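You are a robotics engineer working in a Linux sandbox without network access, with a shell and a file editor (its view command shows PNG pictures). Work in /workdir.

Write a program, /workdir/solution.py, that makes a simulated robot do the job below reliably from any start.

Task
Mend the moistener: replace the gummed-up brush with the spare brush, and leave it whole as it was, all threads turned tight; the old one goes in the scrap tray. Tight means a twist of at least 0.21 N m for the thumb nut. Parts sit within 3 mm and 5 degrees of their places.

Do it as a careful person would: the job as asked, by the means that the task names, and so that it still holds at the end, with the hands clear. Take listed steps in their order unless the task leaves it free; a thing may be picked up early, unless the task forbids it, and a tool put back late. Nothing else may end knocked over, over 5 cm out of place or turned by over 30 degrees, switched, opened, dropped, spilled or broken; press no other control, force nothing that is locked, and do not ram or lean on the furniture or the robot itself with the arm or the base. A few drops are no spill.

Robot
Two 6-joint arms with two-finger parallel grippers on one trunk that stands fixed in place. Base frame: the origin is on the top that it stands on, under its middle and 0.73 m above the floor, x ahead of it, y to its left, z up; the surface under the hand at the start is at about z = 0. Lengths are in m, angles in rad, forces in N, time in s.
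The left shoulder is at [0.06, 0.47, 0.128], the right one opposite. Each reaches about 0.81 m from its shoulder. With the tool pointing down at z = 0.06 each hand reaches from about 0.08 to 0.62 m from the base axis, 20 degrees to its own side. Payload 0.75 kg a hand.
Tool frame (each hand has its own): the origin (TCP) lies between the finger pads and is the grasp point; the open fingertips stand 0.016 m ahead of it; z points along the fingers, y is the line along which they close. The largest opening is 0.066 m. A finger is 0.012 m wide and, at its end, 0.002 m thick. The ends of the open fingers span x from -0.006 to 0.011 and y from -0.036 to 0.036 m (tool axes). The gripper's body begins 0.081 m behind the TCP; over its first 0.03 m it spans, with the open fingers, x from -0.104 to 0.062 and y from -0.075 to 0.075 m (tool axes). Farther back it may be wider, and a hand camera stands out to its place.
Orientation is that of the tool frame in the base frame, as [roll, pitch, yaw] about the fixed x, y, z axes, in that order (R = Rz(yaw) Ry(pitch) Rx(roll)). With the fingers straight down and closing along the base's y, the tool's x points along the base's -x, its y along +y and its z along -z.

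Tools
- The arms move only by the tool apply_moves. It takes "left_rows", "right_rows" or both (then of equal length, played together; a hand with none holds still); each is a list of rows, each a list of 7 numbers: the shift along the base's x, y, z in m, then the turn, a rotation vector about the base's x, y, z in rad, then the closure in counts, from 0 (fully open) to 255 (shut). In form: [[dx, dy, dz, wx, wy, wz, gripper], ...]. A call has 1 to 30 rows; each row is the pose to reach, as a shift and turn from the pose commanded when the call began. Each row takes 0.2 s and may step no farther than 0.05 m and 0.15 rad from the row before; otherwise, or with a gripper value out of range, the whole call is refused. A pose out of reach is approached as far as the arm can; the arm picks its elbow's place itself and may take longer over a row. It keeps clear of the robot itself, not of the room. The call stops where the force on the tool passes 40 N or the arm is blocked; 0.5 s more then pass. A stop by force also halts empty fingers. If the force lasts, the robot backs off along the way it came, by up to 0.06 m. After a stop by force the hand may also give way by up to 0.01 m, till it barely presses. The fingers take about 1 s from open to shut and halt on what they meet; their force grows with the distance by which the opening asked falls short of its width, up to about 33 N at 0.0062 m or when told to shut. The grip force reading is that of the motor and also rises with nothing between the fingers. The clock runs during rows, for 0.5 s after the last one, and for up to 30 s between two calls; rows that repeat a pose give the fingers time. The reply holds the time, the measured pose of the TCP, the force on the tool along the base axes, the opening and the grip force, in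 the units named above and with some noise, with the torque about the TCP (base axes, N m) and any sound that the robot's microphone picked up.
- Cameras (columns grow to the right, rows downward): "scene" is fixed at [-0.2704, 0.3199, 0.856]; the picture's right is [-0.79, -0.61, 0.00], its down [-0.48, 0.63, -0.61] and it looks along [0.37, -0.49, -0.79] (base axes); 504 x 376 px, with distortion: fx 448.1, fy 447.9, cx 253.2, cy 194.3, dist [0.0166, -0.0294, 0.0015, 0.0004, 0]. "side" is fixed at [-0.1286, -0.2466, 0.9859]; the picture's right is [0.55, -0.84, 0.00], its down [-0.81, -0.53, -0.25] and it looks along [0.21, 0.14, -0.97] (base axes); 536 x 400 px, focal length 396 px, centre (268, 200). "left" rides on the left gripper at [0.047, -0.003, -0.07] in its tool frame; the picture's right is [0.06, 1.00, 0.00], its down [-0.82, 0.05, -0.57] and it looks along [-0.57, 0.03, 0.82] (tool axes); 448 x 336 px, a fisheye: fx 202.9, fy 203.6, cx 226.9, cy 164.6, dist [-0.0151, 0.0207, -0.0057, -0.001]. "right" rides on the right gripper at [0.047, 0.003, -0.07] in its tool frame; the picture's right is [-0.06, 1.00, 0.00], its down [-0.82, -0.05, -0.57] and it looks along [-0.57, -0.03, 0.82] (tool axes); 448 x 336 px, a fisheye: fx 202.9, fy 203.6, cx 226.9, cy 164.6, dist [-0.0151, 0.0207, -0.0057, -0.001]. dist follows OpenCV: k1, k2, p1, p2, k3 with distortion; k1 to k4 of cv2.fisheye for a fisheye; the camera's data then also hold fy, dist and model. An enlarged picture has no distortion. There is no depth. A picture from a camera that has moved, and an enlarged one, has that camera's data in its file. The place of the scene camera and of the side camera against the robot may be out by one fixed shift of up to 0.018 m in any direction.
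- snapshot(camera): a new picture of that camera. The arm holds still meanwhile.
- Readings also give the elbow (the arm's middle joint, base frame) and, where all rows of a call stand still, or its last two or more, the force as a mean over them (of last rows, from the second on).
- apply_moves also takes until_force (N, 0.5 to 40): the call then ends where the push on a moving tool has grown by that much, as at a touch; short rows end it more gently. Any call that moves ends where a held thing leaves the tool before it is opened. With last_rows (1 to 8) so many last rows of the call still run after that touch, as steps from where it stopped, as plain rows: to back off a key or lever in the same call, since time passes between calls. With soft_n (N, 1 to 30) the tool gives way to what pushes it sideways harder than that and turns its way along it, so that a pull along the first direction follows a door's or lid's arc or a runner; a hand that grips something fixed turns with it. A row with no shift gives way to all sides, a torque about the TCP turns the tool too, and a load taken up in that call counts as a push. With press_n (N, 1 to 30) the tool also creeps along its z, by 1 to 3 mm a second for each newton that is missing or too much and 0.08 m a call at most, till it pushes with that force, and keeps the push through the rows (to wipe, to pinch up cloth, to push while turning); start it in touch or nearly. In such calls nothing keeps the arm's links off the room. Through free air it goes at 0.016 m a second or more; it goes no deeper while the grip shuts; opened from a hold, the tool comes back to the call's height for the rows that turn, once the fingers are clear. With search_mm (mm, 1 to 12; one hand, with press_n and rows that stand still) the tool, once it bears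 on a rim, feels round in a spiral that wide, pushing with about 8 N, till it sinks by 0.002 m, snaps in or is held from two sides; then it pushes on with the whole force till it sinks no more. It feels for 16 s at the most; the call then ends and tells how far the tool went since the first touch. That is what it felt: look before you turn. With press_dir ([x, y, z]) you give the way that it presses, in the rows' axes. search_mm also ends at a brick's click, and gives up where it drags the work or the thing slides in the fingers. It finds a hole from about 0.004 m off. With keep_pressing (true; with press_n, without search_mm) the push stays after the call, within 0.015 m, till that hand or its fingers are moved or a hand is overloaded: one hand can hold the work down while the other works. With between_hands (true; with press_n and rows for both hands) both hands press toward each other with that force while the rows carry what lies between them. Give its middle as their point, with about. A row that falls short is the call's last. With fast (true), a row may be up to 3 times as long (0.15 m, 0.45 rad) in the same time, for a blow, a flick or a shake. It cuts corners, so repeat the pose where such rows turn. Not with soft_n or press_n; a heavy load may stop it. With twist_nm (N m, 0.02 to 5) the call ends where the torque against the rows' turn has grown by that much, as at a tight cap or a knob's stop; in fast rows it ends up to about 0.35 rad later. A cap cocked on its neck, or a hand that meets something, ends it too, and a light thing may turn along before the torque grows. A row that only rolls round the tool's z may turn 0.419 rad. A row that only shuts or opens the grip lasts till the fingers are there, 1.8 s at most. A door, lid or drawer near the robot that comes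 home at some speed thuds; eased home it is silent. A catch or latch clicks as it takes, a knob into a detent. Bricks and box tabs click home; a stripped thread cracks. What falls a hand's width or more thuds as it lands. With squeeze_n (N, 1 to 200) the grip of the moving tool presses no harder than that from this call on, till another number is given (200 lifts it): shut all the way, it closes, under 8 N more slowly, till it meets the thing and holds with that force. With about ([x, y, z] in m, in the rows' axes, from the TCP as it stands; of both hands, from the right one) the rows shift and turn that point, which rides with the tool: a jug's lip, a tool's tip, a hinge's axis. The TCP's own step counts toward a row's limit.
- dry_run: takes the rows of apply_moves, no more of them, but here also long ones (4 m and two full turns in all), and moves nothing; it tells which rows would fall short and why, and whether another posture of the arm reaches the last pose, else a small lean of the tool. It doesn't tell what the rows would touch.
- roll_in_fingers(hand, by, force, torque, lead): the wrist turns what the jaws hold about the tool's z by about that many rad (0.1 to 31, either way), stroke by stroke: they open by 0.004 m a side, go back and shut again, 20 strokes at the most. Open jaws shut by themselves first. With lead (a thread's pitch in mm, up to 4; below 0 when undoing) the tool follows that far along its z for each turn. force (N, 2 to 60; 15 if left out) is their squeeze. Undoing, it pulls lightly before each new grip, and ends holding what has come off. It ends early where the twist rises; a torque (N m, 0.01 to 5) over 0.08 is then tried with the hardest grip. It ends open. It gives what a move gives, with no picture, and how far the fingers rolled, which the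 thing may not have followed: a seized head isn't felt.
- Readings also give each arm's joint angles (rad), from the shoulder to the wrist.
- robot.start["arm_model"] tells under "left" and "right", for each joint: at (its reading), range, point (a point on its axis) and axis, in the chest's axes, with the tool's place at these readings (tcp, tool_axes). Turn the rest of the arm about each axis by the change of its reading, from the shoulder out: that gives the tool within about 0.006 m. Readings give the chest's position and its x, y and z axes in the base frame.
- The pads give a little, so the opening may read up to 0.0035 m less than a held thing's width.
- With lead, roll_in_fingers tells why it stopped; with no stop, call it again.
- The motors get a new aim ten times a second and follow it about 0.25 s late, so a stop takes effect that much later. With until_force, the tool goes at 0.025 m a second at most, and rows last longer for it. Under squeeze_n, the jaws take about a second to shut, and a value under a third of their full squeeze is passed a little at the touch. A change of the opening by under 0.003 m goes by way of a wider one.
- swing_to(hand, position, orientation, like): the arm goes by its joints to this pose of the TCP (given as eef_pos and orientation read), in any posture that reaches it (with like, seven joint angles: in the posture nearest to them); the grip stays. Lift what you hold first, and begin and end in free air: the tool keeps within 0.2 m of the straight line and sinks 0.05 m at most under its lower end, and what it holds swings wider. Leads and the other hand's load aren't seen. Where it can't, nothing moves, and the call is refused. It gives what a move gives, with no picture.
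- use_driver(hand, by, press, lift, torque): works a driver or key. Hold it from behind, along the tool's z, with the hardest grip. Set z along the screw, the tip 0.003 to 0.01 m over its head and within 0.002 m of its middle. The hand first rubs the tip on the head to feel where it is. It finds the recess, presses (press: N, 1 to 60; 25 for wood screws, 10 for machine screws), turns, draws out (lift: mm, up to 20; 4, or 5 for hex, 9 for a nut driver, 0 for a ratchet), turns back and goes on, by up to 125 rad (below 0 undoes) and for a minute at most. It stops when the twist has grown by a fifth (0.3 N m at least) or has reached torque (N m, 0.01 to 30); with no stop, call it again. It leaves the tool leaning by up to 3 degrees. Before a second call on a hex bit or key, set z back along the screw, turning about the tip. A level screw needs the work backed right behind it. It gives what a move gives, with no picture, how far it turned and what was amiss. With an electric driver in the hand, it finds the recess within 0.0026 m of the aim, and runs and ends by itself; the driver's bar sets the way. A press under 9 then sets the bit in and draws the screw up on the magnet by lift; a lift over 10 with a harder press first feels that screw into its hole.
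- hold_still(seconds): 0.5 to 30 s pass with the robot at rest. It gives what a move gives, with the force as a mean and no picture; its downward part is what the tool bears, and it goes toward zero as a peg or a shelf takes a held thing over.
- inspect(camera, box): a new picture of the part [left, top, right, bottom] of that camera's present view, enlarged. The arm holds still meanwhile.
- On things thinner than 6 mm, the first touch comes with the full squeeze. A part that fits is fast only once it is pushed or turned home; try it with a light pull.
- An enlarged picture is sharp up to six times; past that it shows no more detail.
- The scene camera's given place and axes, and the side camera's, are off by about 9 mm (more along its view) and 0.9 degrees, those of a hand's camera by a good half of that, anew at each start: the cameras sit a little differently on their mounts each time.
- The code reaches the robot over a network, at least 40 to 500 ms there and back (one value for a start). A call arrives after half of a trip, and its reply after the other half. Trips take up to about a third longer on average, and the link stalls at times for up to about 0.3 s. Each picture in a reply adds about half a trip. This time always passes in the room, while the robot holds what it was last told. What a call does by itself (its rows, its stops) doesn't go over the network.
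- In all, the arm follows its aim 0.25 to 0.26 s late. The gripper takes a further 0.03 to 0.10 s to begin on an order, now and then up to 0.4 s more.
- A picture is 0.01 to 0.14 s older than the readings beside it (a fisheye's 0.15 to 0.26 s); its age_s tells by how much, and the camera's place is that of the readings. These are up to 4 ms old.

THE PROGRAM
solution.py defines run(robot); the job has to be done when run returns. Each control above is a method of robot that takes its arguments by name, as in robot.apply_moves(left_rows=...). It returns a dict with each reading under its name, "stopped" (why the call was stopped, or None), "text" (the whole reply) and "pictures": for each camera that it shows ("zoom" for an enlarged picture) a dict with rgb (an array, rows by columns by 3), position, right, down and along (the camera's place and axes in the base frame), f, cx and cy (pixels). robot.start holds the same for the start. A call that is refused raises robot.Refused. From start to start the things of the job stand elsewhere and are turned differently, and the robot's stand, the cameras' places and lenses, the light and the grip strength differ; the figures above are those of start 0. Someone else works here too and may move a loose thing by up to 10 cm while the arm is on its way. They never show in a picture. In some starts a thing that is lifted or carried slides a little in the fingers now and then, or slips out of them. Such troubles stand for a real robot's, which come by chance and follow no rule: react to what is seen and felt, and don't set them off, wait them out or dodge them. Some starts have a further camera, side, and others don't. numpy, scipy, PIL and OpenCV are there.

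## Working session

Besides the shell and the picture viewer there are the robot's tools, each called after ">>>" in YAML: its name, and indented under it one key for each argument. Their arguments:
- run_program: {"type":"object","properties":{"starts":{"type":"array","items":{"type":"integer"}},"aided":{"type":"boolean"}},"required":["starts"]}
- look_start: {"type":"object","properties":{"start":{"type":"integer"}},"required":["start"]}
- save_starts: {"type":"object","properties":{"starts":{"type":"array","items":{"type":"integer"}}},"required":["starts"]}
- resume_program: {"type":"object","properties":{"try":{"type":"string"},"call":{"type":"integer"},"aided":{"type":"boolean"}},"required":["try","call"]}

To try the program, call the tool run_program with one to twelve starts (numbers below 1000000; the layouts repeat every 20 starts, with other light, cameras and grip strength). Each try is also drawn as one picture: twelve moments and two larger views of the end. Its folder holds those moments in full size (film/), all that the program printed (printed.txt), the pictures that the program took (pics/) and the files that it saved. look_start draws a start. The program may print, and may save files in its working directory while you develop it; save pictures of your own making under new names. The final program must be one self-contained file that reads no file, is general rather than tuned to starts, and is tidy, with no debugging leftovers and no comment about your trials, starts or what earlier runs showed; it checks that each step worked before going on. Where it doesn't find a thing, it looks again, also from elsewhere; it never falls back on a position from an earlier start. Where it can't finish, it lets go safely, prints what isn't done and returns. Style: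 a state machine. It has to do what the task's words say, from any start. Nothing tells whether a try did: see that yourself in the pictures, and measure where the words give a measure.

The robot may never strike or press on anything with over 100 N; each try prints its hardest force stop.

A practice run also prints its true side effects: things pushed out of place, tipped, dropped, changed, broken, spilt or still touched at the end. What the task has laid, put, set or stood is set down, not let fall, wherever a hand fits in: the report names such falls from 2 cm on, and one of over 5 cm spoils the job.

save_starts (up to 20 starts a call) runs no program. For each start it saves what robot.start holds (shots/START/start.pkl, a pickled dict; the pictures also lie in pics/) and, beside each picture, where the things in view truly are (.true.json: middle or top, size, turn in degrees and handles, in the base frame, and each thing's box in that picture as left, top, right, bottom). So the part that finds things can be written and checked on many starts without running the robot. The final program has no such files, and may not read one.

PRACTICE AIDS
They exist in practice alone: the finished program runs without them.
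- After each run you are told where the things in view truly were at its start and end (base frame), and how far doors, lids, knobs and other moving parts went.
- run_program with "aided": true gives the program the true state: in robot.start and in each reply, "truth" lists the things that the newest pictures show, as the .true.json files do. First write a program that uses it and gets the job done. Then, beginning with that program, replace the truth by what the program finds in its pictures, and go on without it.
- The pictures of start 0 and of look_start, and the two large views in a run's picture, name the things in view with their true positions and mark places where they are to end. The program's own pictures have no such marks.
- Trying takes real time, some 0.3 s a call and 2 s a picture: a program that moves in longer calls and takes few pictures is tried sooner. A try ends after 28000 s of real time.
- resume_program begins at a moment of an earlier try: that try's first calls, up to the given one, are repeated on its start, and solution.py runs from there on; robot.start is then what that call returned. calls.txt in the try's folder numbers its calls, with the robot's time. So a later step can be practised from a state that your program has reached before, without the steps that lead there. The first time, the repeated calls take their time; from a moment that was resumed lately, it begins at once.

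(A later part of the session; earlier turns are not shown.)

```bash
cd /workdir && cat tr.py; ls runs/034_start120; sed -n 1,400p runs/034_start120/trace.txt | tail -150
```

```text
from dev import *
import sys
run=sys.argv[1]; name=sys.argv[2]; lo,hi=int(sys.argv[3]),int(sys.argv[4])
last=None
for i,(nm,k,r) in enumerate(readlog(run)):
    if not lo<=i<=hi: continue
    for t in r.get('truth') or []:
        if name in t['name']:
            d=(t['centre'],t['yaw'],t['tilt'])
            if last is None or np.abs(np.subtract(d[0],last[0])).max()>float(sys.argv[5] if len(sys.argv)>5 else 0.002) or abs(d[2]-last[2])>1: print(i,nm[:5],*d); last=d
calls.txt
cp_0000_survey.pkl
cp_0010_search_moistener.pkl
cp_0021_sweep.pkl
cp_0048_search_tray.pkl
cp_0060_search_stand.pkl
cp_0067_undo_nut_nut.pkl
cp_0136_park_nut.pkl
cp_0153_park_plate.pkl
cp_0199_scrap_gummed-up.pkl
cp_0246_seat_spare.pkl
cp_0317_seat_plate.pkl
cp_0384_seat_nut.pkl
cp_0418_search_nut.pkl
cp_0428_search_nut.pkl
cp_0438_seat_nut.pkl
cp_0509_tighten_nut.pkl
cp_0580_finish.pkl
film
film.png
log.pkl
meas.pkl
pics
printed.txt
solution.py
trace.txt
298 saw spare brush 0.818 [ 0.126 -0.012  0.015] [ 0.7  4.2 -1.1]
300 feel 37.8 36.5 [-0.396  0.514  0.   ] [1.1 2.2 4.4] 
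301 feel 32.9 32.5 [-0.701  0.061  0.   ] [0.6 2.1 4.1] 
302 feel 28.1 28.5 [-0.666  0.001  0.   ] [0.4 2.1 4.4] 
303 feel 27.3 24.1 [-0.565 -0.029  0.   ] [-1.5 -4.9  5.8] 
304 feel 19.2 20.1 [-0.504  0.365  0.   ] [0.2 3.  3.7] 
305 feel 15.2 15.2 [0.028 0.293 0.   ] [0.5 3.6 4.9] 
306 feel 11.1 11.2 [-0.226  0.149  0.   ] [1.3 3.5 3.4] 
307 feel 8.01 7.11 [-0.243  0.021  0.   ] [0.5 3.6 7.5] 
308 feel 7.79 3.11 [-0.249  0.03   0.   ] [ 1.   7.6 18.4] 
311 saw spare brush 0.849 [-0.442 -0.052  0.097] [ -0.3 -11.8   2. ]
311 inserted [-0.1  1.1 -0.3 15.5 -1.5  4.3]
315 saw moistener 0.763 [-0.7  0.1 -1.4] [-4.7 10.3  6.2]
317 saw spare brush 0.655 [ 0.094  0.252 -0.362] [16.4 -9.2  2.7]
317 == seat_plate real 1016 cpu 113
317 chose keeper plate right 0 0.0885 [ 0.178 -0.053  0.038] -0.0343 0
323 saw moistener 0.77 [-1.7 -0.2  1.2] [-13.   -0.7  -2.3]
327 saw keeper plate 0.791 [ 0.734 -0.012  0.851] [-6.6 -8.1  3.4]
330 saw keeper plate 0.795 [-0.233 -0.564  0.901] [-1.1 -7.  -1.7]
332 feel 31.4 33.5 [-0.437 -0.822 -0.005] [0.6 0.6 4.7] 
333 feel 26.9 27.4 [0.592 0.341 0.004] [1.4 1.3 5.1] 
334 feel 23.8 22.9 [0.7 1.4 0. ] [-0.6  1.4  4.9] 
335 feel 19.3 18.9 [0.444 0.329 0.003] [1.2 1.1 4.6] 
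336 feel 15.2 14.9 [-0.056 -0.362 -0.001] [1.4 0.7 5.5] 
337 feel 10.2 10.9 [0.575 0.205 0.003] [0.8 1.2 4.4] 
338 feel 7.21 6.17 [-0.132 -0.624 -0.003] [-0.4  1.7  4.7] 
339 feel 2.05 2.17 [-0.118 -0.754 -0.003] [1.5 0.8 5.1] 
340 feel -0.0157 0 [ 0.139 -0.259 -0.   ] [ 1.  -0.3  4.1] 
341 took keeper plate 0.0114 [ 0.118 -0.167 -0.211] [-2.8  3.   4.2]
342 feel 5.69 6 [0.417 0.531 0.   ] [  0.3  -0.1 -10. ] 
343 feel -0.435 0 [0.806 0.778 0.   ] [ 0.3  0.4 -9. ] 
346 saw keeper plate 0.81 [ 0.251 -0.335  0.237] [-4.1  6.5  2.5]
350 feel -0.413 0 [0.7 1.3 0. ] [ 4.4 17.6  0.8] 
352 saw moistener 0.794 [-0.8 -0.5  1.3] [-1.4  7.2  4.9]
354 saw keeper plate 0.802 [-0.037  0.     0.047] [-0.4  1.1 -0.3]
357 feel 22.2 19.9 [0.978 0.11  0.   ] [0.4 0.6 0.9] 
358 feel 17.6 15.9 [1.  0.1 0. ] [1.7 2.7 2. ] 
359 feel 11.6 11.9 [ 0.521 -0.512  0.   ] [0.7 2.4 3.1] 
360 feel 8.54 7.62 [-0.3 -1.   0. ] [2.  2.4 3.4] 
361 feel 5.1 3.62 [-0.6  1.3  0. ] [-0.2  2.3  3.8] 
362 feel 1.22 0 [-0.101  0.746  0.   ] [-0.4  2.2  2. ] 
363 feel -0.159 -1.22 [0.095 0.405 0.   ] [0.2 2.9 2.1] 
365 saw moistener 0.605 [ 2.  -0.9 -3.3] [ -7.7  -7.7 -27.9]
367 saw keeper plate 0.794 [ 0.047 -0.011  0.067] [-1.3 -0.1 -0.6]
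369 feel 28.8 29.7 [-0.306 -0.584  0.   ] [-1.8 -2.9  1.1] 
370 feel 24.3 24.8 [-0.3  1.5  0. ] [0.4 3.7 1.8] 
371 feel 21.9 20.3 [-0.352 -0.127  0.   ] [0.7 3.6 3. ] 
372 feel 17.6 16.3 [-2.1  0.3  0. ] [-0.4  1.5  3.5] 
373 feel 15.4 12.3 [-2.2  0.7  0. ] [-1.5  1.7  3.5] 
374 feel 10.7 8.27 [-2.   0.6  0. ] [-0.9  4.  15.5] 
375 feel 10.6 6.67 [-2.   0.6  0. ] [-3.3 -4.9 14.7] 
378 saw keeper plate 0.752 [ 0.219 -0.002 -0.123] [-4.7 -2.4 -4.1]
378 inserted [-1.6  0.7  2.3  9.7 -4.3 11.7]
382 saw moistener 0.686 [-1.8  0.4  0.7] [ 0.8 -8.8 24.5]
384 saw keeper plate 0.752 [-0.3 -0.5 -1.4] [ 4.  13.2 -9.9]
384 == seat_nut real 1209 cpu 135
384 chose thumb nut right 0 0.0198 [ 0.175 -0.129  0.05 ] 1.27 0
389 saw moistener 0.77 [3.1 2.2 1.4] [ 20.3  11.1 -12.5]
393 saw thumb nut 0.735 [-1.4 -0.2 -0.1] [-0.2  4.   1.7]
396 saw thumb nut 0.739 [ 0.1 -0.5  1.1] [  2.4   1.8 -36.6]
399 feel 31.9 32 [0.419 0.518 0.015] [1.1 1.8 5.1] 
400 feel 27.5 27.9 [-0.2 -1.1 -0. ] [1.1 0.7 4.9] 
401 feel 23.3 23.5 [-0.116  0.905  0.017] [1.3 0.4 5.2] 
402 feel 19.8 19.3 [-0.548 -0.617 -0.018] [-0.1  0.6  5.6] 
403 feel 16 15.3 [0.609 0.201 0.01 ] [0.6 0.9 4.5] 
404 feel 11.1 11.3 [-1.3 -0.6 -0. ] [-1.   1.5  4.3] 
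405 feel 7.02 7.07 [-0.343  0.63   0.01 ] [0.5 1.9 5.4] 
406 feel 3.37 3.02 [-0.009  0.05   0.001] [-0.2  1.6  5.2] 
407 feel -0.175 0 [ 0.424 -0.915 -0.015] [-0.3  2.3  4.8] 
408 took thumb nut 0.0267 [-1.1  1.1 -1.2] [ 1.1 -2.8  0.6]
409 feel 3.85 6 [-0.002  0.245  0.   ] [-0.7 -0.8 -6.6] 
410 feel -0.569 0 [0.5 1.3 0. ] [-1.1  0.2 -6.9] 
413 saw thumb nut 0.805 [ 0.594 -0.178 -0.857] [-1.7 -7.1  0.9]
415 INJECT ('nut', 'seat', 1.0)
418 == search_nut real 1290 cpu 147
421 candidate thumb nut 0.694 [0.559 0.131 0.015] 2.38 1.59
427 candidate thumb nut 0.684 [ 0.226 -0.231 -0.005] 0.118 0.0414
428 == search_nut real 1399 cpu 169
433 candidate thumb nut 0.954 [ 0.225 -0.231 -0.004] -0.0831 0.0308
438 confirm thumb nut 0.736 [ 0.222 -0.218  0.01 ] -0.0309 0.0272 [(np.float64(1.16), np.float64(0.03)), (np.float64(1.17), np.float64(0.03)), (np.float64(0.99), np.float64(0.12)), (np.float64(1.08), np.float64(0.04)), (np.float64(1.07), np.float64(0.05)), (np.float64(1.08), np.float64(0.04)), (np.float64(0.94), np.float64(0.38)), (np.float64(0.98), np.float64(0.38)), (np.float64(0.97), np.float64(0.05)), (np.float64(0.97), np.float64(0.05)), (np.float64(0.92), np.float64(0.03)), (np.float64(0.92), np.float64(0.03)), (np.float64(0.92), np.float64(0.03)), (np.float64(0.92), np.float64(0.03)), (np.float64(0.9), np.float64(0.03)), (np.float64(0.91), np.float64(0.04))]
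438      truth [0.236, -0.218, 0.013] -54 0
438 == seat_nut real 1493 cpu 195
438 chose thumb nut right 0 0.0215 [ 0.175 -0.129  0.05 ] 1.27 0
442 saw moistener 0.751 [-0.326 -0.323  0.189] [-2.6  3.1  0.4]
446 saw thumb nut 0.657 [ 1.1 -1.8  0. ] [ 3.2 -2.  -6. ]
449 saw thumb nut 0.724 [-0.7 -0.3  1.6] [ 4.2  3.5 38.3]
451 feel 31.8 33.5 [-0.241  0.683 -0.009] [-0.2  1.3  5.5] 
452 feel 27.7 27.8 [0.793 0.945 0.012] [0.3 2.  4.9] 
453 feel 22.7 23.7 [-0.634 -0.683 -0.01 ] [0.6 2.4 4.1] 
454 feel 20.1 18.7 [-0.107 -0.425  0.   ] [ 0.1 -0.8  4.9] 
455 feel 14 14.7 [ 0.083  0.697 -0.002] [0.5 0.  4.5] 
456 feel 10.4 10 [-0.51  -0.158 -0.01 ] [0.5 1.3 4.5] 
457 feel 4.44 6.01 [-0.8 -1.6 -0. ] [ 0.  -1.6  3.4] 
458 feel 1.32 0.44 [0.8 2.1 0. ] [1.6 1.4 5.5] 
459 feel -0.513 0 [-0.225  0.232 -0.006] [1.8 1.5 4.5] 
460 took thumb nut 0.0267 [-0.167 -0.278 -0.691] [-1.5 -0.4  1.7]
461 feel 3.92 6 [ 0.92  -0.476  0.   ] [-0.9 -0.1 -8.1] 
462 feel -0.0641 0 [ 0.155 -0.428  0.   ] [ 0.6 -0.3 -7.8] 
465 saw thumb nut 0.775 [ 0.522 -0.209 -0.226] [ -1.4 -12.2   0.4]
470 saw moistener 0.69 [ 0.8 -0.8 -1.4] [ 3.6 -5.   4.2]
472 saw thumb nut 0.793 [ 0.05   0.035 -0.169] [-0.3 -9.5 -0. ]
477 feel 16.9 17.1 [0.599 0.13  0.   ] [-3.3 -5.1  0.3] 
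478 feel 16.6 12.9 [1.3 2.1 0. ] [ 4.5 10.8  0.8] 
479 feel 8.94 8.86 [-0.098  0.028  0.   ] [1.2 1.8 4.6] 
480 feel 6.84 4.86 [-0.038 -0.165  0.   ] [1.5 1.4 5. ] 
481 feel 3.07 0.856 [-0.153 -0.269  0.   ] [-0.4  1.8  4.8] 
482 feel 0.384 0 [-0.439 -0.04   0.   ] [1.3 0.9 4.6] 
485 saw moistener 0.684 [-1.   1.2  1.5] [ 1.3 -3.8 -6.5]
487 saw thumb nut 0.784 [ 0.014 -0.042 -0.02 ] [-0.8 -4.2  0.2]
491 feel 40.4 40.8 [0.576 0.753 0.   ] [0.9 1.1 4.3] 
492 feel 36.3 36.4 [-0.915  0.058  0.   ] [-0.1  1.9  5.5] 
493 feel 31.5 32.3 [ 0.648 -0.578  0.   ] [1.  1.1 3.4] 
494 feel 28.8 27.5 [ 0.928 -0.179  0.   ] [1.  2.  3.6] 
495 feel 23 23.5 [0.419 0.082 0.   ] [1.2 1.1 4.1] 
496 feel 18.2 19 [-0.34  0.31  0.  ] [1.3 1.5 5. ] 
497 feel 15.4 14.2 [0.265 0.837 0.   ] [0.6 1.2 5.9] 
498 feel 10 10.2 [ 1.1 -0.8  0. ] [1.1 1.3 4.8] 
499 feel 6.19 6.03 [ 1.1 -0.5  0. ] [ 0.8 -2.4  5.7] 
500 feel 6.07 2.03 [ 1.1 -0.4  0. ] [ 2.2  1.7 18.5] 
503 saw thumb nut 0.781 [0.056 0.003 0.102] [ -1.  -13.8  -0.2]
503 inserted [ 1.3 -0.2 -2.  17.  -7.5  1.1]
507 saw moistener 0.687 [ 0.476 -0.082 -0.967] [-5.  13.5  5.4]
509 saw thumb nut 0.744 [-0.1  0.1 -4. ] [11.4 -1.8  2.2]
509 == tighten_nut real 1676 cpu 219
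514 saw moistener 0.681 [-1.8 -1.1  0.2] [ 5.5 -0.9 -3.2]
518 saw moistener 0.562 [-0.286 -0.31   0.664] [ 3.1 -6.6 -5.9]
521 stroke -5.22 0.0266 45 
529 stroke -5.23 0.0271 43.9 
534 stroke -5.23 0.0268 42.9 
538 stroke -5.23 0.027 42 
543 stroke -5.23 0.027 42 
547 stroke -5.23 0.0271 42 
552 stroke -5.23 0.0267 42 
556 stroke -1.53 0.027 42 stopped in row 6 (right hand): the torque grew by the amount asked; the commanded pose is now the measured one
563 twist 0.265 0.12
564 twist 0.41 0.338
565 twist 0.348 0.379
566 twist 0.476 0.412
567 twist 0.365 0.421
568 twist 0.386 0.421
569 twist 0.401 0.421
570 twist 0.331 0.421
571 twist 0.361 0.421
572 twist 0.244 0.421
573 twist 0.336 0.421
574 twist 0.383 0.421
575 twist 0.436 0.421
576 twist 0.569 0.503
580 saw thumb nut 0.72 [ 0.5  0.4 -2.3] [-0.262  0.643  0.316]
580 == finish real 1869 cpu 227
```

```bash
cd /workdir && sed -n 1,620p solution.py
```

```text
"""Mend the moistener: exchange its gummed-up brush for the spare one, and put it together again.

The parts are found, and followed in the fingers, by fitting solid models of them to the cameras' pictures. The arms
are set by the moistener, which is fixed to the bench. The state machine, Job, runs through

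    survey -> search -> sweep -> undo_nut -> park (nut, plate) -> scrap -> seat (spare, plate, nut) -> tighten -> finish

and comes back to the state plan after each of these, which picks the next one from how things then stand. So a part
that has slipped or been moved is sought again, and a step that has failed is tried anew.
"""
from collections import Counter, namedtuple
from itertools import product

import cv2
import numpy as np
from scipy import ndimage
from scipy.spatial.transform import Rotation


# ---------------------------------------------------------------- geometry

def rot(vector):
    return cv2.Rodrigues(np.asarray(vector, float))[0]


def rotvec(matrix):
    return Rotation.from_matrix(matrix[:3, :3]).as_rotvec()


def frame(position=(0, 0, 0), rotation=None):
    T = np.eye(4)
    T[:3, 3] = position
    if rotation is not None:
        T[:3, :3] = rotation
    return T


def inv(T):
    return frame(-T[:3, :3].T @ T[:3, 3], T[:3, :3].T)


def apply(T, points):
    return np.asarray(points, float) @ T[:3, :3].T + T[:3, 3]


def apply_all(poses, points):
    """The points at each of many poses, shaped (points, poses, 3)."""
    return np.einsum('kij,nj->nki', poses[:, :3, :3], points) + poses[:, :3, 3]


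def unit(v):
    v = np.asarray(v, float)
    return v / np.maximum(np.linalg.norm(v, axis=-1, keepdims=True), 1e-12)


def yawed(angle):
    return rot([0, 0, angle])


def pointing_down(yaw):
    """Tool axes with the fingers down and the hand camera looking toward the heading yaw."""
    return yawed(yaw) @ np.diag([-1.0, 1.0, -1.0])


def difference(A, B):
    """Shift and turn, in the common axes, that lead from pose B to pose A."""
    return np.r_[A[:3, 3] - B[:3, 3], rotvec(A[:3, :3] @ B[:3, :3].T)]


def moved(T, step):
    return frame(T[:3, 3] + step[:3], rot(step[3:]) @ T[:3, :3])


def raised(pose, height):
    return frame([0, 0, height]) @ pose


def backed(hand, distance):
    return hand @ frame([0, 0, -distance])


def tilt(pose):
    return np.arccos(np.clip(pose[2, 2], -1, 1))


def heading_of(pose):
    return np.arctan2(pose[1, 0], pose[0, 0])


class Chain:
    """Kinematics of one arm, from the robot's own description."""
    JOINTS = [0, 1, 3, 4, 5, 6]

    def __init__(self, model, chest):
        pick = lambda key: np.array(model[key], float)[self.JOINTS]
        self.at, self.range = pick('at'), pick('range')
        self.points = apply(chest, pick('point'))
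        self.axes = unit(pick('axis') @ chest[:3, :3].T)
        axes = Rotation.from_matrix(np.array(model['tool_axes']).T).as_matrix()
        self.home = chest @ frame(model['tcp'], axes)

    def forward(self, q, jacobian=False):
        T, lines = np.eye(4), []
        for point, axis, angle in zip(self.points, self.axes, q - self.at):
            lines.append((apply(T, point), T[:3, :3] @ axis))
            R = rot(axis * angle)
            T = T @ frame(point - R @ point, R)
        T = T @ self.home
        if not jacobian:
            return T
        return T, np.array([np.r_[np.cross(a, T[:3, 3] - p), a] for p, a in lines]).T

    def inverse(self, T, q):
        """Joint angles near q for the pose T, and whether they reach it."""
        q = np.array(q, float)
        for _ in range(60):
            now, J = self.forward(q, True)
            error = difference(T, now)
            if np.abs(error).max() < 1e-6:
                return q, True
            step = J.T @ np.linalg.solve(J @ J.T + 1e-6 * np.eye(6), error)
            step *= min(1.0, 0.3 / max(np.abs(step).max(), 1e-9))
            q = np.clip(q + step, self.range[:, 0], self.range[:, 1])
        return q, False


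# ---------------------------------------------------------------- cameras

# From the logarithms of red, green and blue to brightness, warmth and greenness.
TO_TINT = np.array([[1 / 3, 1.0, -0.5], [1 / 3, 0.0, 1.0], [1 / 3, -1.0, -0.5]])


class View:
    """One picture with its lens. pose is the camera's place in the base frame, as reported unless it is known better;
    an enlarged picture takes the bench's colour from the whole picture."""

    def __init__(self, picture, pose=None, whole=None):
        self.rgb = np.asarray(picture['rgb'])
        self.height, self.width = self.rgb.shape[:2]
        axes = np.array([picture['right'], picture['down'], picture['along']], float).T
        self.pose = frame(picture['position'], Rotation.from_matrix(axes).as_matrix()) if pose is None else pose
        self.focal = np.array([picture['f'], picture.get('fy', picture['f'])], float)
        self.centre = np.array([picture['cx'], picture['cy']], float)
        self.fisheye = picture.get('model') == 'fisheye'
        self.dist = np.array(picture.get('dist', [0.0] * 5), float)
        self.log = np.log(self.rgb.astype(np.float32) + 16.0)
        self.bench = self.bench_colour() if whole is None else whole.bench

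    def grid(self, step):
        return np.stack(np.meshgrid(np.arange(0, self.width, step), np.arange(0, self.height, step)), -1).astype(float)

    def bench_colour(self):
        pixels = self.grid(6)
        slope = self.rays(pixels) @ self.pose[2, :3]
        colours = self.log[::6, ::6][self.shows(pixels) & (slope < np.median(slope))]
        light = colours.mean(1)
        return np.median(colours[light >= np.percentile(light, 45)], 0)

    def blurred(self, sigma):
        return cv2.GaussianBlur(self.log, (0, 0), sigma)

    def tints(self):
        return (self.blurred(0.7) - self.bench) @ TO_TINT

    def project(self, points):
        """Pixels of points given in the camera's axes."""
        x, y, z = np.moveaxis(np.asarray(points, float), -1, 0)
        k = self.dist
        if self.fisheye:
            radius = np.maximum(np.hypot(x, y), 1e-12)
            a = np.arctan2(radius, z)
            scale = a * (1 + k[0] * a ** 2 + k[1] * a ** 4 + k[2] * a ** 6 + k[3] * a ** 8) / radius
            u, v = x * scale, y * scale
        else:
            z = np.maximum(z, 1e-4)
            x, y = x / z, y / z
            r2 = np.minimum(x * x + y * y, 1.5)
            scale = 1 + k[0] * r2 + k[1] * r2 ** 2 + k[4] * r2 ** 3
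            u = x * scale + 2 * k[2] * x * y + k[3] * (r2 + 2 * x * x)
            v = y * scale + k[2] * (r2 + 2 * y * y) + 2 * k[3] * x * y
        return np.stack([u, v], -1) * self.focal + self.centre

    def rays(self, pixels):
        """Unit rays, in the camera's axes, through pixels."""
        pixels = np.asarray(pixels, float)
        plain = (pixels - self.centre) / self.focal
        for _ in range(6):
            angle = np.maximum(np.linalg.norm(plain, axis=-1, keepdims=True), 1e-9)
            if self.fisheye:
                rays = np.concatenate([plain / angle * np.sin(angle), np.cos(angle)], -1)
            else:
                rays = unit(np.concatenate([plain, np.ones_like(angle)], -1))
            plain = plain + (pixels - self.project(rays)) / self.focal
        return rays

    def shows(self, pixels, margin=2.0):
        inside = (pixels > margin).all(-1) & (pixels < np.array([self.width, self.height]) - 1 - margin).all(-1)
        if self.fisheye:
            inside &= np.linalg.norm((pixels - self.centre) / self.focal, axis=-1) < 1.08
        return inside

    def sample(self, image, pixels):
        pixels = np.asarray(pixels, np.float32)
        return cv2.remap(image, pixels[..., 0], pixels[..., 1], cv2.INTER_LINEAR, borderMode=cv2.BORDER_REPLICATE)


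# ---------------------------------------------------------------- fitting solid models to edges

# Each material against the bench, in log units: brightness, warmth, greenness, and how far the brightness strays.
MATERIALS = {
    'bench': (0.0, 0.0, 0.0, 0.25), 'blue': (-1.05, -0.7, -0.13, 0.35), 'steel': (0.05, -0.02, 0.0, 1.0),
    'ferrule': (-0.4, 0.0, 0.0, 0.6), 'yellow': (-0.35, 1.35, 0.46, 0.4), 'red': (-0.68, 1.15, -0.43, 0.3),
    'brass': (-0.9, 1.0, 0.33, 0.4), 'cream': (-0.2, 0.28, 0.065, 0.5), 'gum': (-1.1, 0.56, -0.025, 0.4),
    'black': (-1.2, -0.07, -0.02, 0.3), 'white': (0.08, 0.0, 0.0, 0.5), 'bore': (-1.4, 1.0, -0.4, 0.4),
    'tuft': (0.1, 0.28, 0.065, 0.1), 'sheen': (-0.62, -0.06, -0.02, 0.4), 'hidden': (-2.0, 0.0, 0.0, 0.1)}
MATERIAL = {name: index for index, name in enumerate(MATERIALS)}
TINTS, STRAY = np.array(list(MATERIALS.values()))[:, :3], np.array(list(MATERIALS.values()))[:, 3]
TONES = TINTS @ np.linalg.inv(TO_TINT)
MODEL_ERROR = 0.00015
GOOD_FIT = 0.45                                     # the least share of an outline that a picture must bear out


class Solid:
    """A convex solid between two outlines with equally many corners; trust weighs its edges."""

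    def __init__(self, lower, upper, material, trust=1.0):
        count = len(lower)
        self.corners = np.vstack([lower, upper])
        self.material, self.trust = MATERIAL[material], trust
        ring, after = np.arange(count), (np.arange(count) + 1) % count
        self.edges = np.vstack([np.c_[ring, after], np.c_[ring, after] + count, np.c_[ring, ring + count]])
        faces = [ring, ring + count] + [[a, b, b + count, a + count] for a, b in zip(ring, after)]
        planes = []
        for face in faces:
            points = self.corners[face]
            middle = points.mean(0)
            normal = unit(np.cross(points - middle, np.roll(points, -1, 0) - middle).sum(0))
            normal *= np.sign(normal @ (middle - self.corners.mean(0)))
            planes.append(np.r_[normal, (self.corners @ normal).max()])
        self.planes = np.array(planes)
        self.middle = self.corners.mean(0)
        self.radius = np.linalg.norm(self.corners - self.middle, axis=1).max()

    def depth(self, origin, rays):
        """Distance along each ray to the solid (inf where it misses), and how squarely the ray meets it."""
        result, square = np.full(len(rays), np.inf), np.ones(len(rays))
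        offset = self.middle - origin
        near = np.flatnonzero(offset @ offset - (rays @ offset) ** 2 < self.radius ** 2)
        if len(near):
            rate = rays[near] @ self.planes[:, :3].T
            rate[np.abs(rate) < 1e-12] = 1e-12
            reach = (self.planes[:, 3] - self.planes[:, :3] @ origin) / rate
            face = np.arange(len(near)), np.where(rate < 0, reach, -np.inf).argmax(1)
            leave = np.where(rate > 0, reach, np.inf).min(1)
            result[near] = np.where((reach[face] < leave) & (reach[face] > 0), reach[face], np.inf)
            square[near] = -rate[face]
        return result, square


def prism(outline, bottom, top, material, trust=1.0, at=(0, 0)):
    outline = np.asarray(outline, float) + at
    level = np.ones((len(outline), 1))
    return Solid(np.hstack([outline, level * bottom]), np.hstack([outline, level * top]), material, trust)


def oblong(half_x, half_y, radius=0.0):
    if not radius:
        return np.array([[half_x, half_y], [-half_x, half_y], [-half_x, -half_y], [half_x, -half_y]])
    arcs = []
    for quarter, centre in enumerate(oblong(half_x - radius, half_y - radius)):
        angles = (quarter + np.linspace(0, 1, 4)) * np.pi / 2
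        arcs.append(centre + radius * np.c_[np.cos(angles), np.sin(angles)])
    return np.vstack(arcs)


def disc(radius, corners=16):
    angles = np.arange(corners) * 2 * np.pi / corners
    return radius * np.c_[np.cos(angles), np.sin(angles)]


def corners(solids):
    return np.vstack([solid.corners for solid in solids])


def cast(scene, rays):
    """Depth and material of what each ray meets first; scene lists (solids, pose in the camera)."""
    depth, material, square = np.full(len(rays), np.inf), np.zeros(len(rays), int), np.ones(len(rays))
    for solids, pose in scene:
        origin, local = inv(pose)[:3, 3], rays @ pose[:3, :3]
        for solid in solids:
            reach, angle = solid.depth(origin, local)
            nearer = reach < depth
            depth[nearer], material[nearer], square[nearer] = reach[nearer], solid.material, angle[nearer]
    material[(material == MATERIAL['black']) & (square < 0.2)] = MATERIAL['sheen']
    return depth, material


class Outline:
    """The points of a body's edges that a view should show, with the colour step expected at each."""

    def __init__(self, view, solids, pose, others=(), spacing=5.0):
        self.view = view
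        first = np.vstack([s.corners[s.edges[:, 0]] for s in solids])
        second = np.vstack([s.corners[s.edges[:, 1]] for s in solids])
        trust = np.concatenate([np.full(len(s.edges), s.trust) for s in solids])
        ends = [np.clip(view.project(apply(pose, p)), -300, 800) for p in (first, second)]
        length = np.linalg.norm(ends[0] - ends[1], axis=1)
        counts = np.where((trust > 0) & (length > 1.5), np.clip(length / spacing, 1, 80), 0).astype(int)
        edge = np.repeat(np.arange(len(counts)), counts)
        share = (np.arange(len(edge)) - np.repeat(np.cumsum(counts) - counts, counts) + 0.5) / counts[edge]
        self.edge, self.weight = edge, trust[edge]
        self.along = unit(second - first)[edge]
        self.points = first[edge] + (second - first)[edge] * share[:, None]
        self.step = np.zeros((len(edge), 3))
        self.stray = np.zeros(len(edge))
        seen = apply(pose, self.points)
        self.flaw = MODEL_ERROR / self.weight * view.focal[0] / np.linalg.norm(seen, axis=1)
        self.keep(view.shows(view.project(seen), 3) & (seen[:, 2] > 0.01))
        if not len(self.points):
            return
        self.grain = max(1.0, np.median(self.flaw))
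        pixels, normals = self.place(pose)
        scene = [(solids, pose)] + list(others)
        seen = apply(pose, self.points)
        distance = np.linalg.norm(seen, axis=1)
        rays = np.vstack([unit(seen), view.rays(pixels + 0.7 * normals), view.rays(pixels - 0.7 * normals)])
        depth, material = (a.reshape(3, -1) for a in cast(scene, rays))
        self.step = TONES[material[1]] - TONES[material[2]]
        self.stray = np.hypot(STRAY[material[1]], STRAY[material[2]])
        self.keep((depth[0] > distance - 0.0006) & (material[1] != material[2])
                  & (material[1:] != MATERIAL['hidden']).all(0))

    def keep(self, which):
        for name in ('edge', 'weight', 'flaw', 'along', 'points', 'step', 'stray'):
            setattr(self, name, getattr(self, name)[which])

    def thinned(self):
        self.keep(np.arange(len(self.points)) % (1 + len(self.points) // 250) == 0)
        return self

    def place(self, pose):
        pixels = self.view.project(apply(pose, self.points))
        tangent = unit(self.view.project(apply(pose, self.points + 1e-4 * self.along)) - pixels)
        return pixels, np.c_[-tangent[:, 1], tangent[:, 0]]

    def likeness(self, steps):
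< truncated lines 347-355 >
...np.maximum((1 - 0.6 * hue_share) * light + 1.3 * hue_share * hue, 0)
        return strength / (strength + 0.25)

    def match(self, pose, reach):
        """Best edge within reach, in grains, of each point: its pixel, the normal there and its strength."""
        pixels, normals = self.place(pose)
        offsets = np.arange(-int(2 * reach) - 4, int(2 * reach) + 5) * 0.5 * self.grain
        spots = pixels[:, None] + offsets[None, :, None] * normals[:, None]
        sideways = np.c_[normals[:, 1], -normals[:, 0]][:, None]
        colours = sum(self.view.sample(self.view.log, spots + k * sideways) for k in (-1.2, 0, 1.2)) / 3
        likeness = self.likeness((colours[:, 4:-2] + colours[:, 5:-1] + colours[:, 6:]
                                  - colours[:, 2:-4] - colours[:, 1:-5] - colours[:, :-6]) / 3)
        before, here, after, offsets = likeness[:, :-2], likeness[:, 1:-1], likeness[:, 2:], offsets[4:-4]
        nearness = np.exp(-0.5 * (offsets / (reach * self.grain)) ** 2)
        merit = np.where((here >= before) & (here > after), here, 0) * nearness
        best = np.arange(len(merit)), merit.argmax(1)
        a, b, c = before[best], here[best], after[best]
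        peak = np.clip(0.5 * (a - c) / np.minimum(a - 2 * b + c, -1e-9), -0.5, 0.5)
        shift = offsets[best[1]] + 0.5 * self.grain * peak
        return pixels + shift[:, None] * normals, normals, np.where(merit[best] > 0, b, 0)

    def fitness(self, poses, gap):
        """A rough score for each of many nearby poses, from colour steps taken gap pixels to each side."""
        soft = self.view.blurred(gap / 2.5)
        normals = self.place(poses[len(poses) // 2])[1][:, None]
        pixels = self.view.project(apply_all(poses, self.points))
        steps = self.view.sample(soft, pixels + gap * normals) - self.view.sample(soft, pixels - gap * normals)
        return self.weight @ (self.likeness(steps) * self.view.shows(pixels)) / self.weight.sum()

    def information(self, strength):
        """Weight of each matched point; those of one edge share the model's flaw there."""
        clear = np.clip(strength / 0.5, 0, 1) ** 2
        return clear / (1 / self.weight + np.bincount(self.edge, clear)[self.edge] * self.flaw ** 2)

    def agreement(self, pose):
        """For each point, how surely a fitting edge lies right on it: 0 to 1."""
        found, normals, strength = self.match(pose, 2.5)
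        miss = ((found - self.place(pose)[0]) * normals).sum(1) / np.hypot(1.0, np.minimum(self.flaw, 1.5 * self.grain))
        return np.clip(strength / 0.35, 0, 1) * np.exp(-0.5 * miss ** 2)

    def backlit(self, pose):
        """Share of a dark body's outline that has the light bench right outside it."""
        if len(self.points) < 8:
            return 0.0
        pixels, normals = self.place(pose)
        outside = pixels + 2.5 * np.sign(self.step.mean(1))[:, None] * normals
        return np.mean(self.view.sample(self.view.log, outside[:, None]).mean(-1) > self.view.bench.mean() - 0.6)


def nudged(pose, step, pivot):
    """The pose after a shift and a turn about pivot, all given in the body's own axes."""
    turn = rot(step[3:])
    return pose @ frame(step[:3] + pivot - turn @ pivot, turn)


def refine(views, solids, start, scene, doubt, reaches=(6, 4, 2.5, 2), prior=None, pivot=(0, 0, 0)):
    """Pose of a body, in a camera that took all the views, that lays its outline on the pictures' edges.

    scene lists what else is in sight; doubt is the spread of the prior along the body's axes.
    Returns the pose and the share of the outline that agrees with the pictures, in which telling edges count more."""
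    pivot, doubt = np.asarray(pivot, float), np.asarray(doubt, float)
    prior = start if prior is None else prior
    offset = inv(prior) @ start
    step = np.r_[apply(offset, pivot) - pivot, rotvec(offset)]
    pose = start
    for reach in reaches:
        outlines = [Outline(view, solids, pose, scene) for view in views]
        outlines = [outline for outline in outlines if len(outline.points) >= 8]
        if not outlines:
            return pose, 0.0
        for _ in range(2):
            matches = [outline.match(pose, reach) for outline in outlines]
            base = np.concatenate([o.information(m[2]) for o, m in zip(outlines, matches)])
            grain = np.concatenate([np.full(len(o.points), o.grain) for o in outlines])

            def misses(trial):
                place = nudged(prior, trial, pivot)
                return np.concatenate([((o.view.project(apply(place, o.points)) - m[0]) * m[1]).sum(1)
                                       for o, m in zip(outlines, matches)])
            now = misses(step)
            J = np.array([(misses(step + 1e-5 * e) - now) / 1e-5 for e in np.eye(6)]).T
            change = np.zeros(6)
            for scale in (0.6, 0.4, 0.3, 0.25):
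                weight = base / (1 + ((now + J @ change) / (scale * reach * grain)) ** 2) ** 2
                change = -np.linalg.solve((J.T * weight) @ J + np.diag(doubt ** -2),
                                          (J.T * weight) @ now + step / doubt ** 2)
            step = step + change
            pose = nudged(prior, step, pivot)
    weight = np.concatenate([outline.weight for outline in outlines])
    leverage = weight * ((J @ np.linalg.inv((J.T * weight) @ J + np.diag(100 * doubt ** -2))) * J).sum(1)
    agreement = np.concatenate([outline.agreement(pose) for outline in outlines])
    return pose, (np.average(agreement, weights=weight) + np.average(agreement, weights=leverage)) / 2


def seek(view, solids, start, span, turns, count=3, pivot=(0, 0, 0)):
    """The likeliest poses of a body that may be shifted by span across the view and turned about its z."""
    pivot = np.asarray(pivot, float)
    centre = apply(start, pivot)
    distance = np.linalg.norm(centre)
    across = unit(np.cross(centre, [0.0, 1.0, 0.0]))
    upward = unit(np.cross(centre, across))
    scale = np.linalg.norm(view.project(centre + 1e-3 * across) - view.project(centre)) / 1e-3
    pitch = max(2.5 / scale, span / 16)
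    gap = 0.8 * pitch * scale
    line = np.arange(-span, span + pitch / 2, pitch)
    swings = np.array([frame(rotation=rot((a * across + b * upward) / distance)) for a in line for b in line])
    found = []
    for turn in turns:
        pose = nudged(start, np.array([0, 0, 0, 0, 0, turn]), pivot)
        outline = Outline(view, solids, pose, [], spacing=max(4.0, 2 * gap))
        if len(outline.points) >= 8:
            grid = outline.thinned().fitness(swings @ pose, gap).reshape(len(line), len(line))
            found += [(grid.flat[k], swings[k] @ pose) for k in np.flatnonzero(grid == ndimage.maximum_filter(grid, 5))]
    return [pose for _, pose in sorted(found, key=lambda item: -item[0])[:count]]


def scatter(view, solids, start, scene, stray, count=6, samples=4001):
    """The likeliest poses of a body that may have strayed so far along and about each of its axes."""
    outline, found = Outline(view, solids, start, scene), []
    if len(outline.points) >= 8:
        steps = np.random.default_rng(0).uniform(-1, 1, (samples, 6)) * stray
        steps[samples // 2] = 0.0
        poses = start @ np.array([frame(step[:3], rot(step[3:])) for step in steps])
        score, ends = outline.thinned().fitness(poses, 3.0), apply_all(poses, corners(solids[:3]))
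        for _ in range(count):
            best = score.argmax()
            found.append(poses[best])
            score[np.linalg.norm(ends - ends[:, [best]], axis=-1).max(0) < 0.003] = -1.0
    return found


# ---------------------------------------------------------------- the parts (m); y runs from the nut to the tab

STUD_Y, PIN_Y, TAB_Y, PITCH_X = -0.076, 0.080, 0.053, 0.032
PLATE_Z, NUT_Z, POCKET_Z, STAND_Z, FLOOR_Z = 0.038, 0.042, 0.008, 0.006, 0.004
THREAD, LEAD = 0.008, 0.00125                                # the nut's travel on its stud, in all and for each turn
TIP, OPENING = 0.016, 0.066                                  # the fingertips ahead of the TCP; their widest opening
PAD = np.array([0.003, 0.0, TIP])                            # the middle between the fingertips, in the tool's axes


def basin(half_x, half_y, height, wall, material):
    solids = [prism(oblong(half_x, half_y), 0.0, FLOOR_Z, material)]
    for side in (1, -1):
        solids += [prism(oblong(wall / 2, half_y), 0.0, height, material, at=(side * (half_x - wall / 2), 0)),
                   prism(oblong(half_x, wall / 2), 0.0, height, material, at=(0, side * (half_y - wall / 2)))]
    return solids


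def tub():
    solids = basin(0.056, 0.092, 0.033, 0.0037, 'blue') + [prism(oblong(0.0523, 0.046), FLOOR_Z, 0.03, 'white')]
    solids += [prism(oblong(0.01, 0.038), 0.029, 0.0301, 'ferrule', 0.5, (k * PITCH_X, 0)) for k in (-1, 0, 1)]
    for y, post, top in ((STUD_Y, 0.0106, 0.0592), (PIN_Y, 0.0075, 0.0485)):
        solids += [prism(disc(post), FLOOR_Z, PLATE_Z, 'steel', 0.3, (0, y)),
                   prism(disc(0.004), PLATE_Z, top, 'ferrule', 0.7, (0, y))]
    return solids


def plate():
    slot_x, slot_y = 0.0078, 0.0322
    end = np.vstack([oblong(0.05, 0.092, 0.0075)[:8], [[-0.05, slot_y], [0.05, slot_y]]])
    borders = [-0.05] + [k * PITCH_X + side * slot_x for k in (-1, 0, 1) for side in (-1, 1)] + [0.05]
    solids = [prism(side * end, 0.0, 0.004, 'steel') for side in (1, -1)]
    solids += [prism(oblong((b - a) / 2, slot_y), 0.0, 0.004, 'steel', at=((a + b) / 2, 0))
               for a, b in zip(borders[::2], borders[1::2])]
    solids += [prism(disc(0.0052), 0.003, 0.0041, 'ferrule', 0.5, (0, y)) for y in (STUD_Y, PIN_Y)]
    return solids + [prism(oblong(0.0233, 0.0058), 0.004, 0.0345, 'yellow', at=(0, TAB_Y))]


def nut():
    return [prism(disc(0.0082), 0.0, 0.0127, 'brass', 0.5), prism(disc(0.01385, 20), 0.0127, 0.0247, 'red', 0.7),
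            prism(disc(0.0043, 12), 0.024, 0.0248, 'bore', 0.5)]


def brush(bristles):
    return [prism(oblong(0.008, 0.036), 0.0, 0.0297, 'black'),
            prism(oblong(0.0064, 0.0307), 0.0297, 0.05, 'ferrule'),
            prism(oblong(0.0047, 0.0295), 0.05, 0.0708, bristles, 0.4)]


TUB, PLATE, NUT = tub(), plate(), nut()
CLEAN_BRUSH, GUMMED_BRUSH = brush('cream'), brush('gum')
TUFTS = [prism(disc(0.0016, 8), 0.0717, 0.072, 'tuft', 0.3, (x, 0.00395 * k))
         for x in (-0.0026, 0.0026) for k in range(-7, 8)]
STAND = [prism(oblong(0.026, 0.05, 0.0037), 0.0, 0.02, 'black')]
TRAY = basin(0.06, 0.075, 0.04, 0.003, 'red')


def placed(solids, pose):
    """Copies of solids, moved to a pose."""
    copies = []
    for solid in solids:
        lower, upper = np.split(apply(pose, solid.corners), 2)
        copies.append(Solid(lower, upper, list(MATERIALS)[solid.material], solid.trust))
    return copies


def finger_pair(width, sections, material):
    """Both fingers, lofted through sections of (z, least x, most x, inner y, outer y)."""
    solids = []
    for side in (1, -1):
        rings = [np.array([[x, side * (width / 2 + y), z] for x, y in ((x0, y0), (x1, y0), (x1, y1), (x0, y1))])
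                 for z, x0, x1, y0, y1 in sections]
        solids += [Solid(a, b, material) for a, b in zip(rings, rings[1:])]
    return solids


# A finger as it is, and a little too large.
FINGER_SHAPE = [(TIP, -0.0015, 0.0087, -0.0003, 0.0006), (-0.025, -0.0163, 0.0175, 0.0039, 0.0175),
                (-0.081, -0.042, 0.0247, 0.006, 0.042)]
FINGER_MASK = [(TIP + 0.001, -0.0023, 0.0097, -0.001, 0.0015), (-0.025, -0.0173, 0.0187, 0.003, 0.02),
               (-0.03, -0.0193, 0.0217, 0.003, 0.05), (-0.081, -0.0423, 0.0247, 0.006, 0.075)]
FINGERTIPS = finger_pair(OPENING, FINGER_SHAPE[:2], 'black') + finger_pair(OPENING, FINGER_MASK[1:], 'hidden')


# ---------------------------------------------------------------- finding a body anywhere and in any pose

class Evidence:
    """For each pixel of a view, how much better each material explains it than the things known to be in sight."""

    def __init__(self, view, scene):
        self.view = view
        spread = np.c_[STRAY + 0.15, 0.06 + 0.24 * np.abs(TINTS[:, 1]), 0.03 + 0.22 * np.abs(TINTS[:, 2])]
        misfit = (((view.tints()[:, :, None] - TINTS) / spread).astype(np.float32) ** 2).sum(-1)
        self.fits = np.exp(-0.125 * misfit ** 2 / (1 + 0.1 * misfit))
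        pixels, size = view.grid(3), (view.width, view.height)
        depth, material = (a.reshape(pixels.shape[:2]) for a in cast(scene, view.rays(pixels.reshape(-1, 2))))
        enlarged = lambda image: cv2.resize(image.astype(np.float32), size, interpolation=cv2.INTER_NEAREST)
        self.depth = enlarged(np.minimum(ndimage.maximum_filter(depth, 3), 9.0))
        self.open = (enlarged(material != MATERIAL['hidden']) > 0) & view.shows(view.grid(1), 0)
        self.known = enlarged(ndimage.maximum_filter(material > 0, 5)) > 0
        blur = 3 + 2 * int(view.focal[0] / 200)
        explained = np.max([enlarged(ndimage.maximum_filter(material == k, blur)) * self.fits[..., k]
                            for k in np.unique(material)], 0)
        self.gain = (self.fits - np.maximum(explained, 0.3)[..., None]) * self.open[..., None]

    def patches(self, material):
        """Middle and area, in pixels, of each unexplained patch of a material."""
        mask = (self.gain[..., MATERIAL[material]] > 0.2).astype(np.uint8)
        mask = cv2.morphologyEx(mask, cv2.MORPH_CLOSE, np.ones((3, 3), np.uint8))
        _, _, stats, middles = cv2.connectedComponentsWithStats(mask)
        return [(middle, area) for middle, area in zip(middles[1:], stats[1:, cv2.CC_STAT_AREA]) if area >= 6]

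    def read(self, table, skin, poses):
        """A table's value under each point of a skin at each pose, and the pixels that it covers (0 if unseen)."""
        points, materials, patch = skin
        seen = apply_all(poses, points)
        distance, pixels = np.linalg.norm(seen, axis=-1), self.view.project(seen)
        u, v = np.moveaxis(np.clip(pixels.round(), 0, [self.view.width - 1, self.view.height - 1]).astype(int), -1, 0)
        visible = self.view.shows(pixels, 0) & self.open[v, u] & (distance < self.depth[v, u] + 0.012)
        return table[v, u, materials[:, None]], visible * patch * (self.view.focal[0] / distance) ** 2

    def score(self, skin, poses):
        gain, cover = self.read(self.gain, skin, poses)
        return (gain * cover).sum(0)

    def colouring(self, skin, pose):
        """How well the worst of a body's main materials shows where it should: 0 to 1."""
        fits, cover = (a[:, 0] for a in self.read(self.fits, skin, pose[None]))
        parts = [skin[1] == k for k in np.unique(skin[1]) if cover[skin[1] == k].sum() > 0.04 * cover.sum()]
        return min((np.average(fits[part], weights=cover[part]) for part in parts), default=0.0)


def skin_of(solids, pose, count=32):
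    """Evenly spread points of a body's side that faces the camera, their materials, and the area of each."""
    seen = apply(pose, corners(solids))
    along = unit(seen.mean(0))
```

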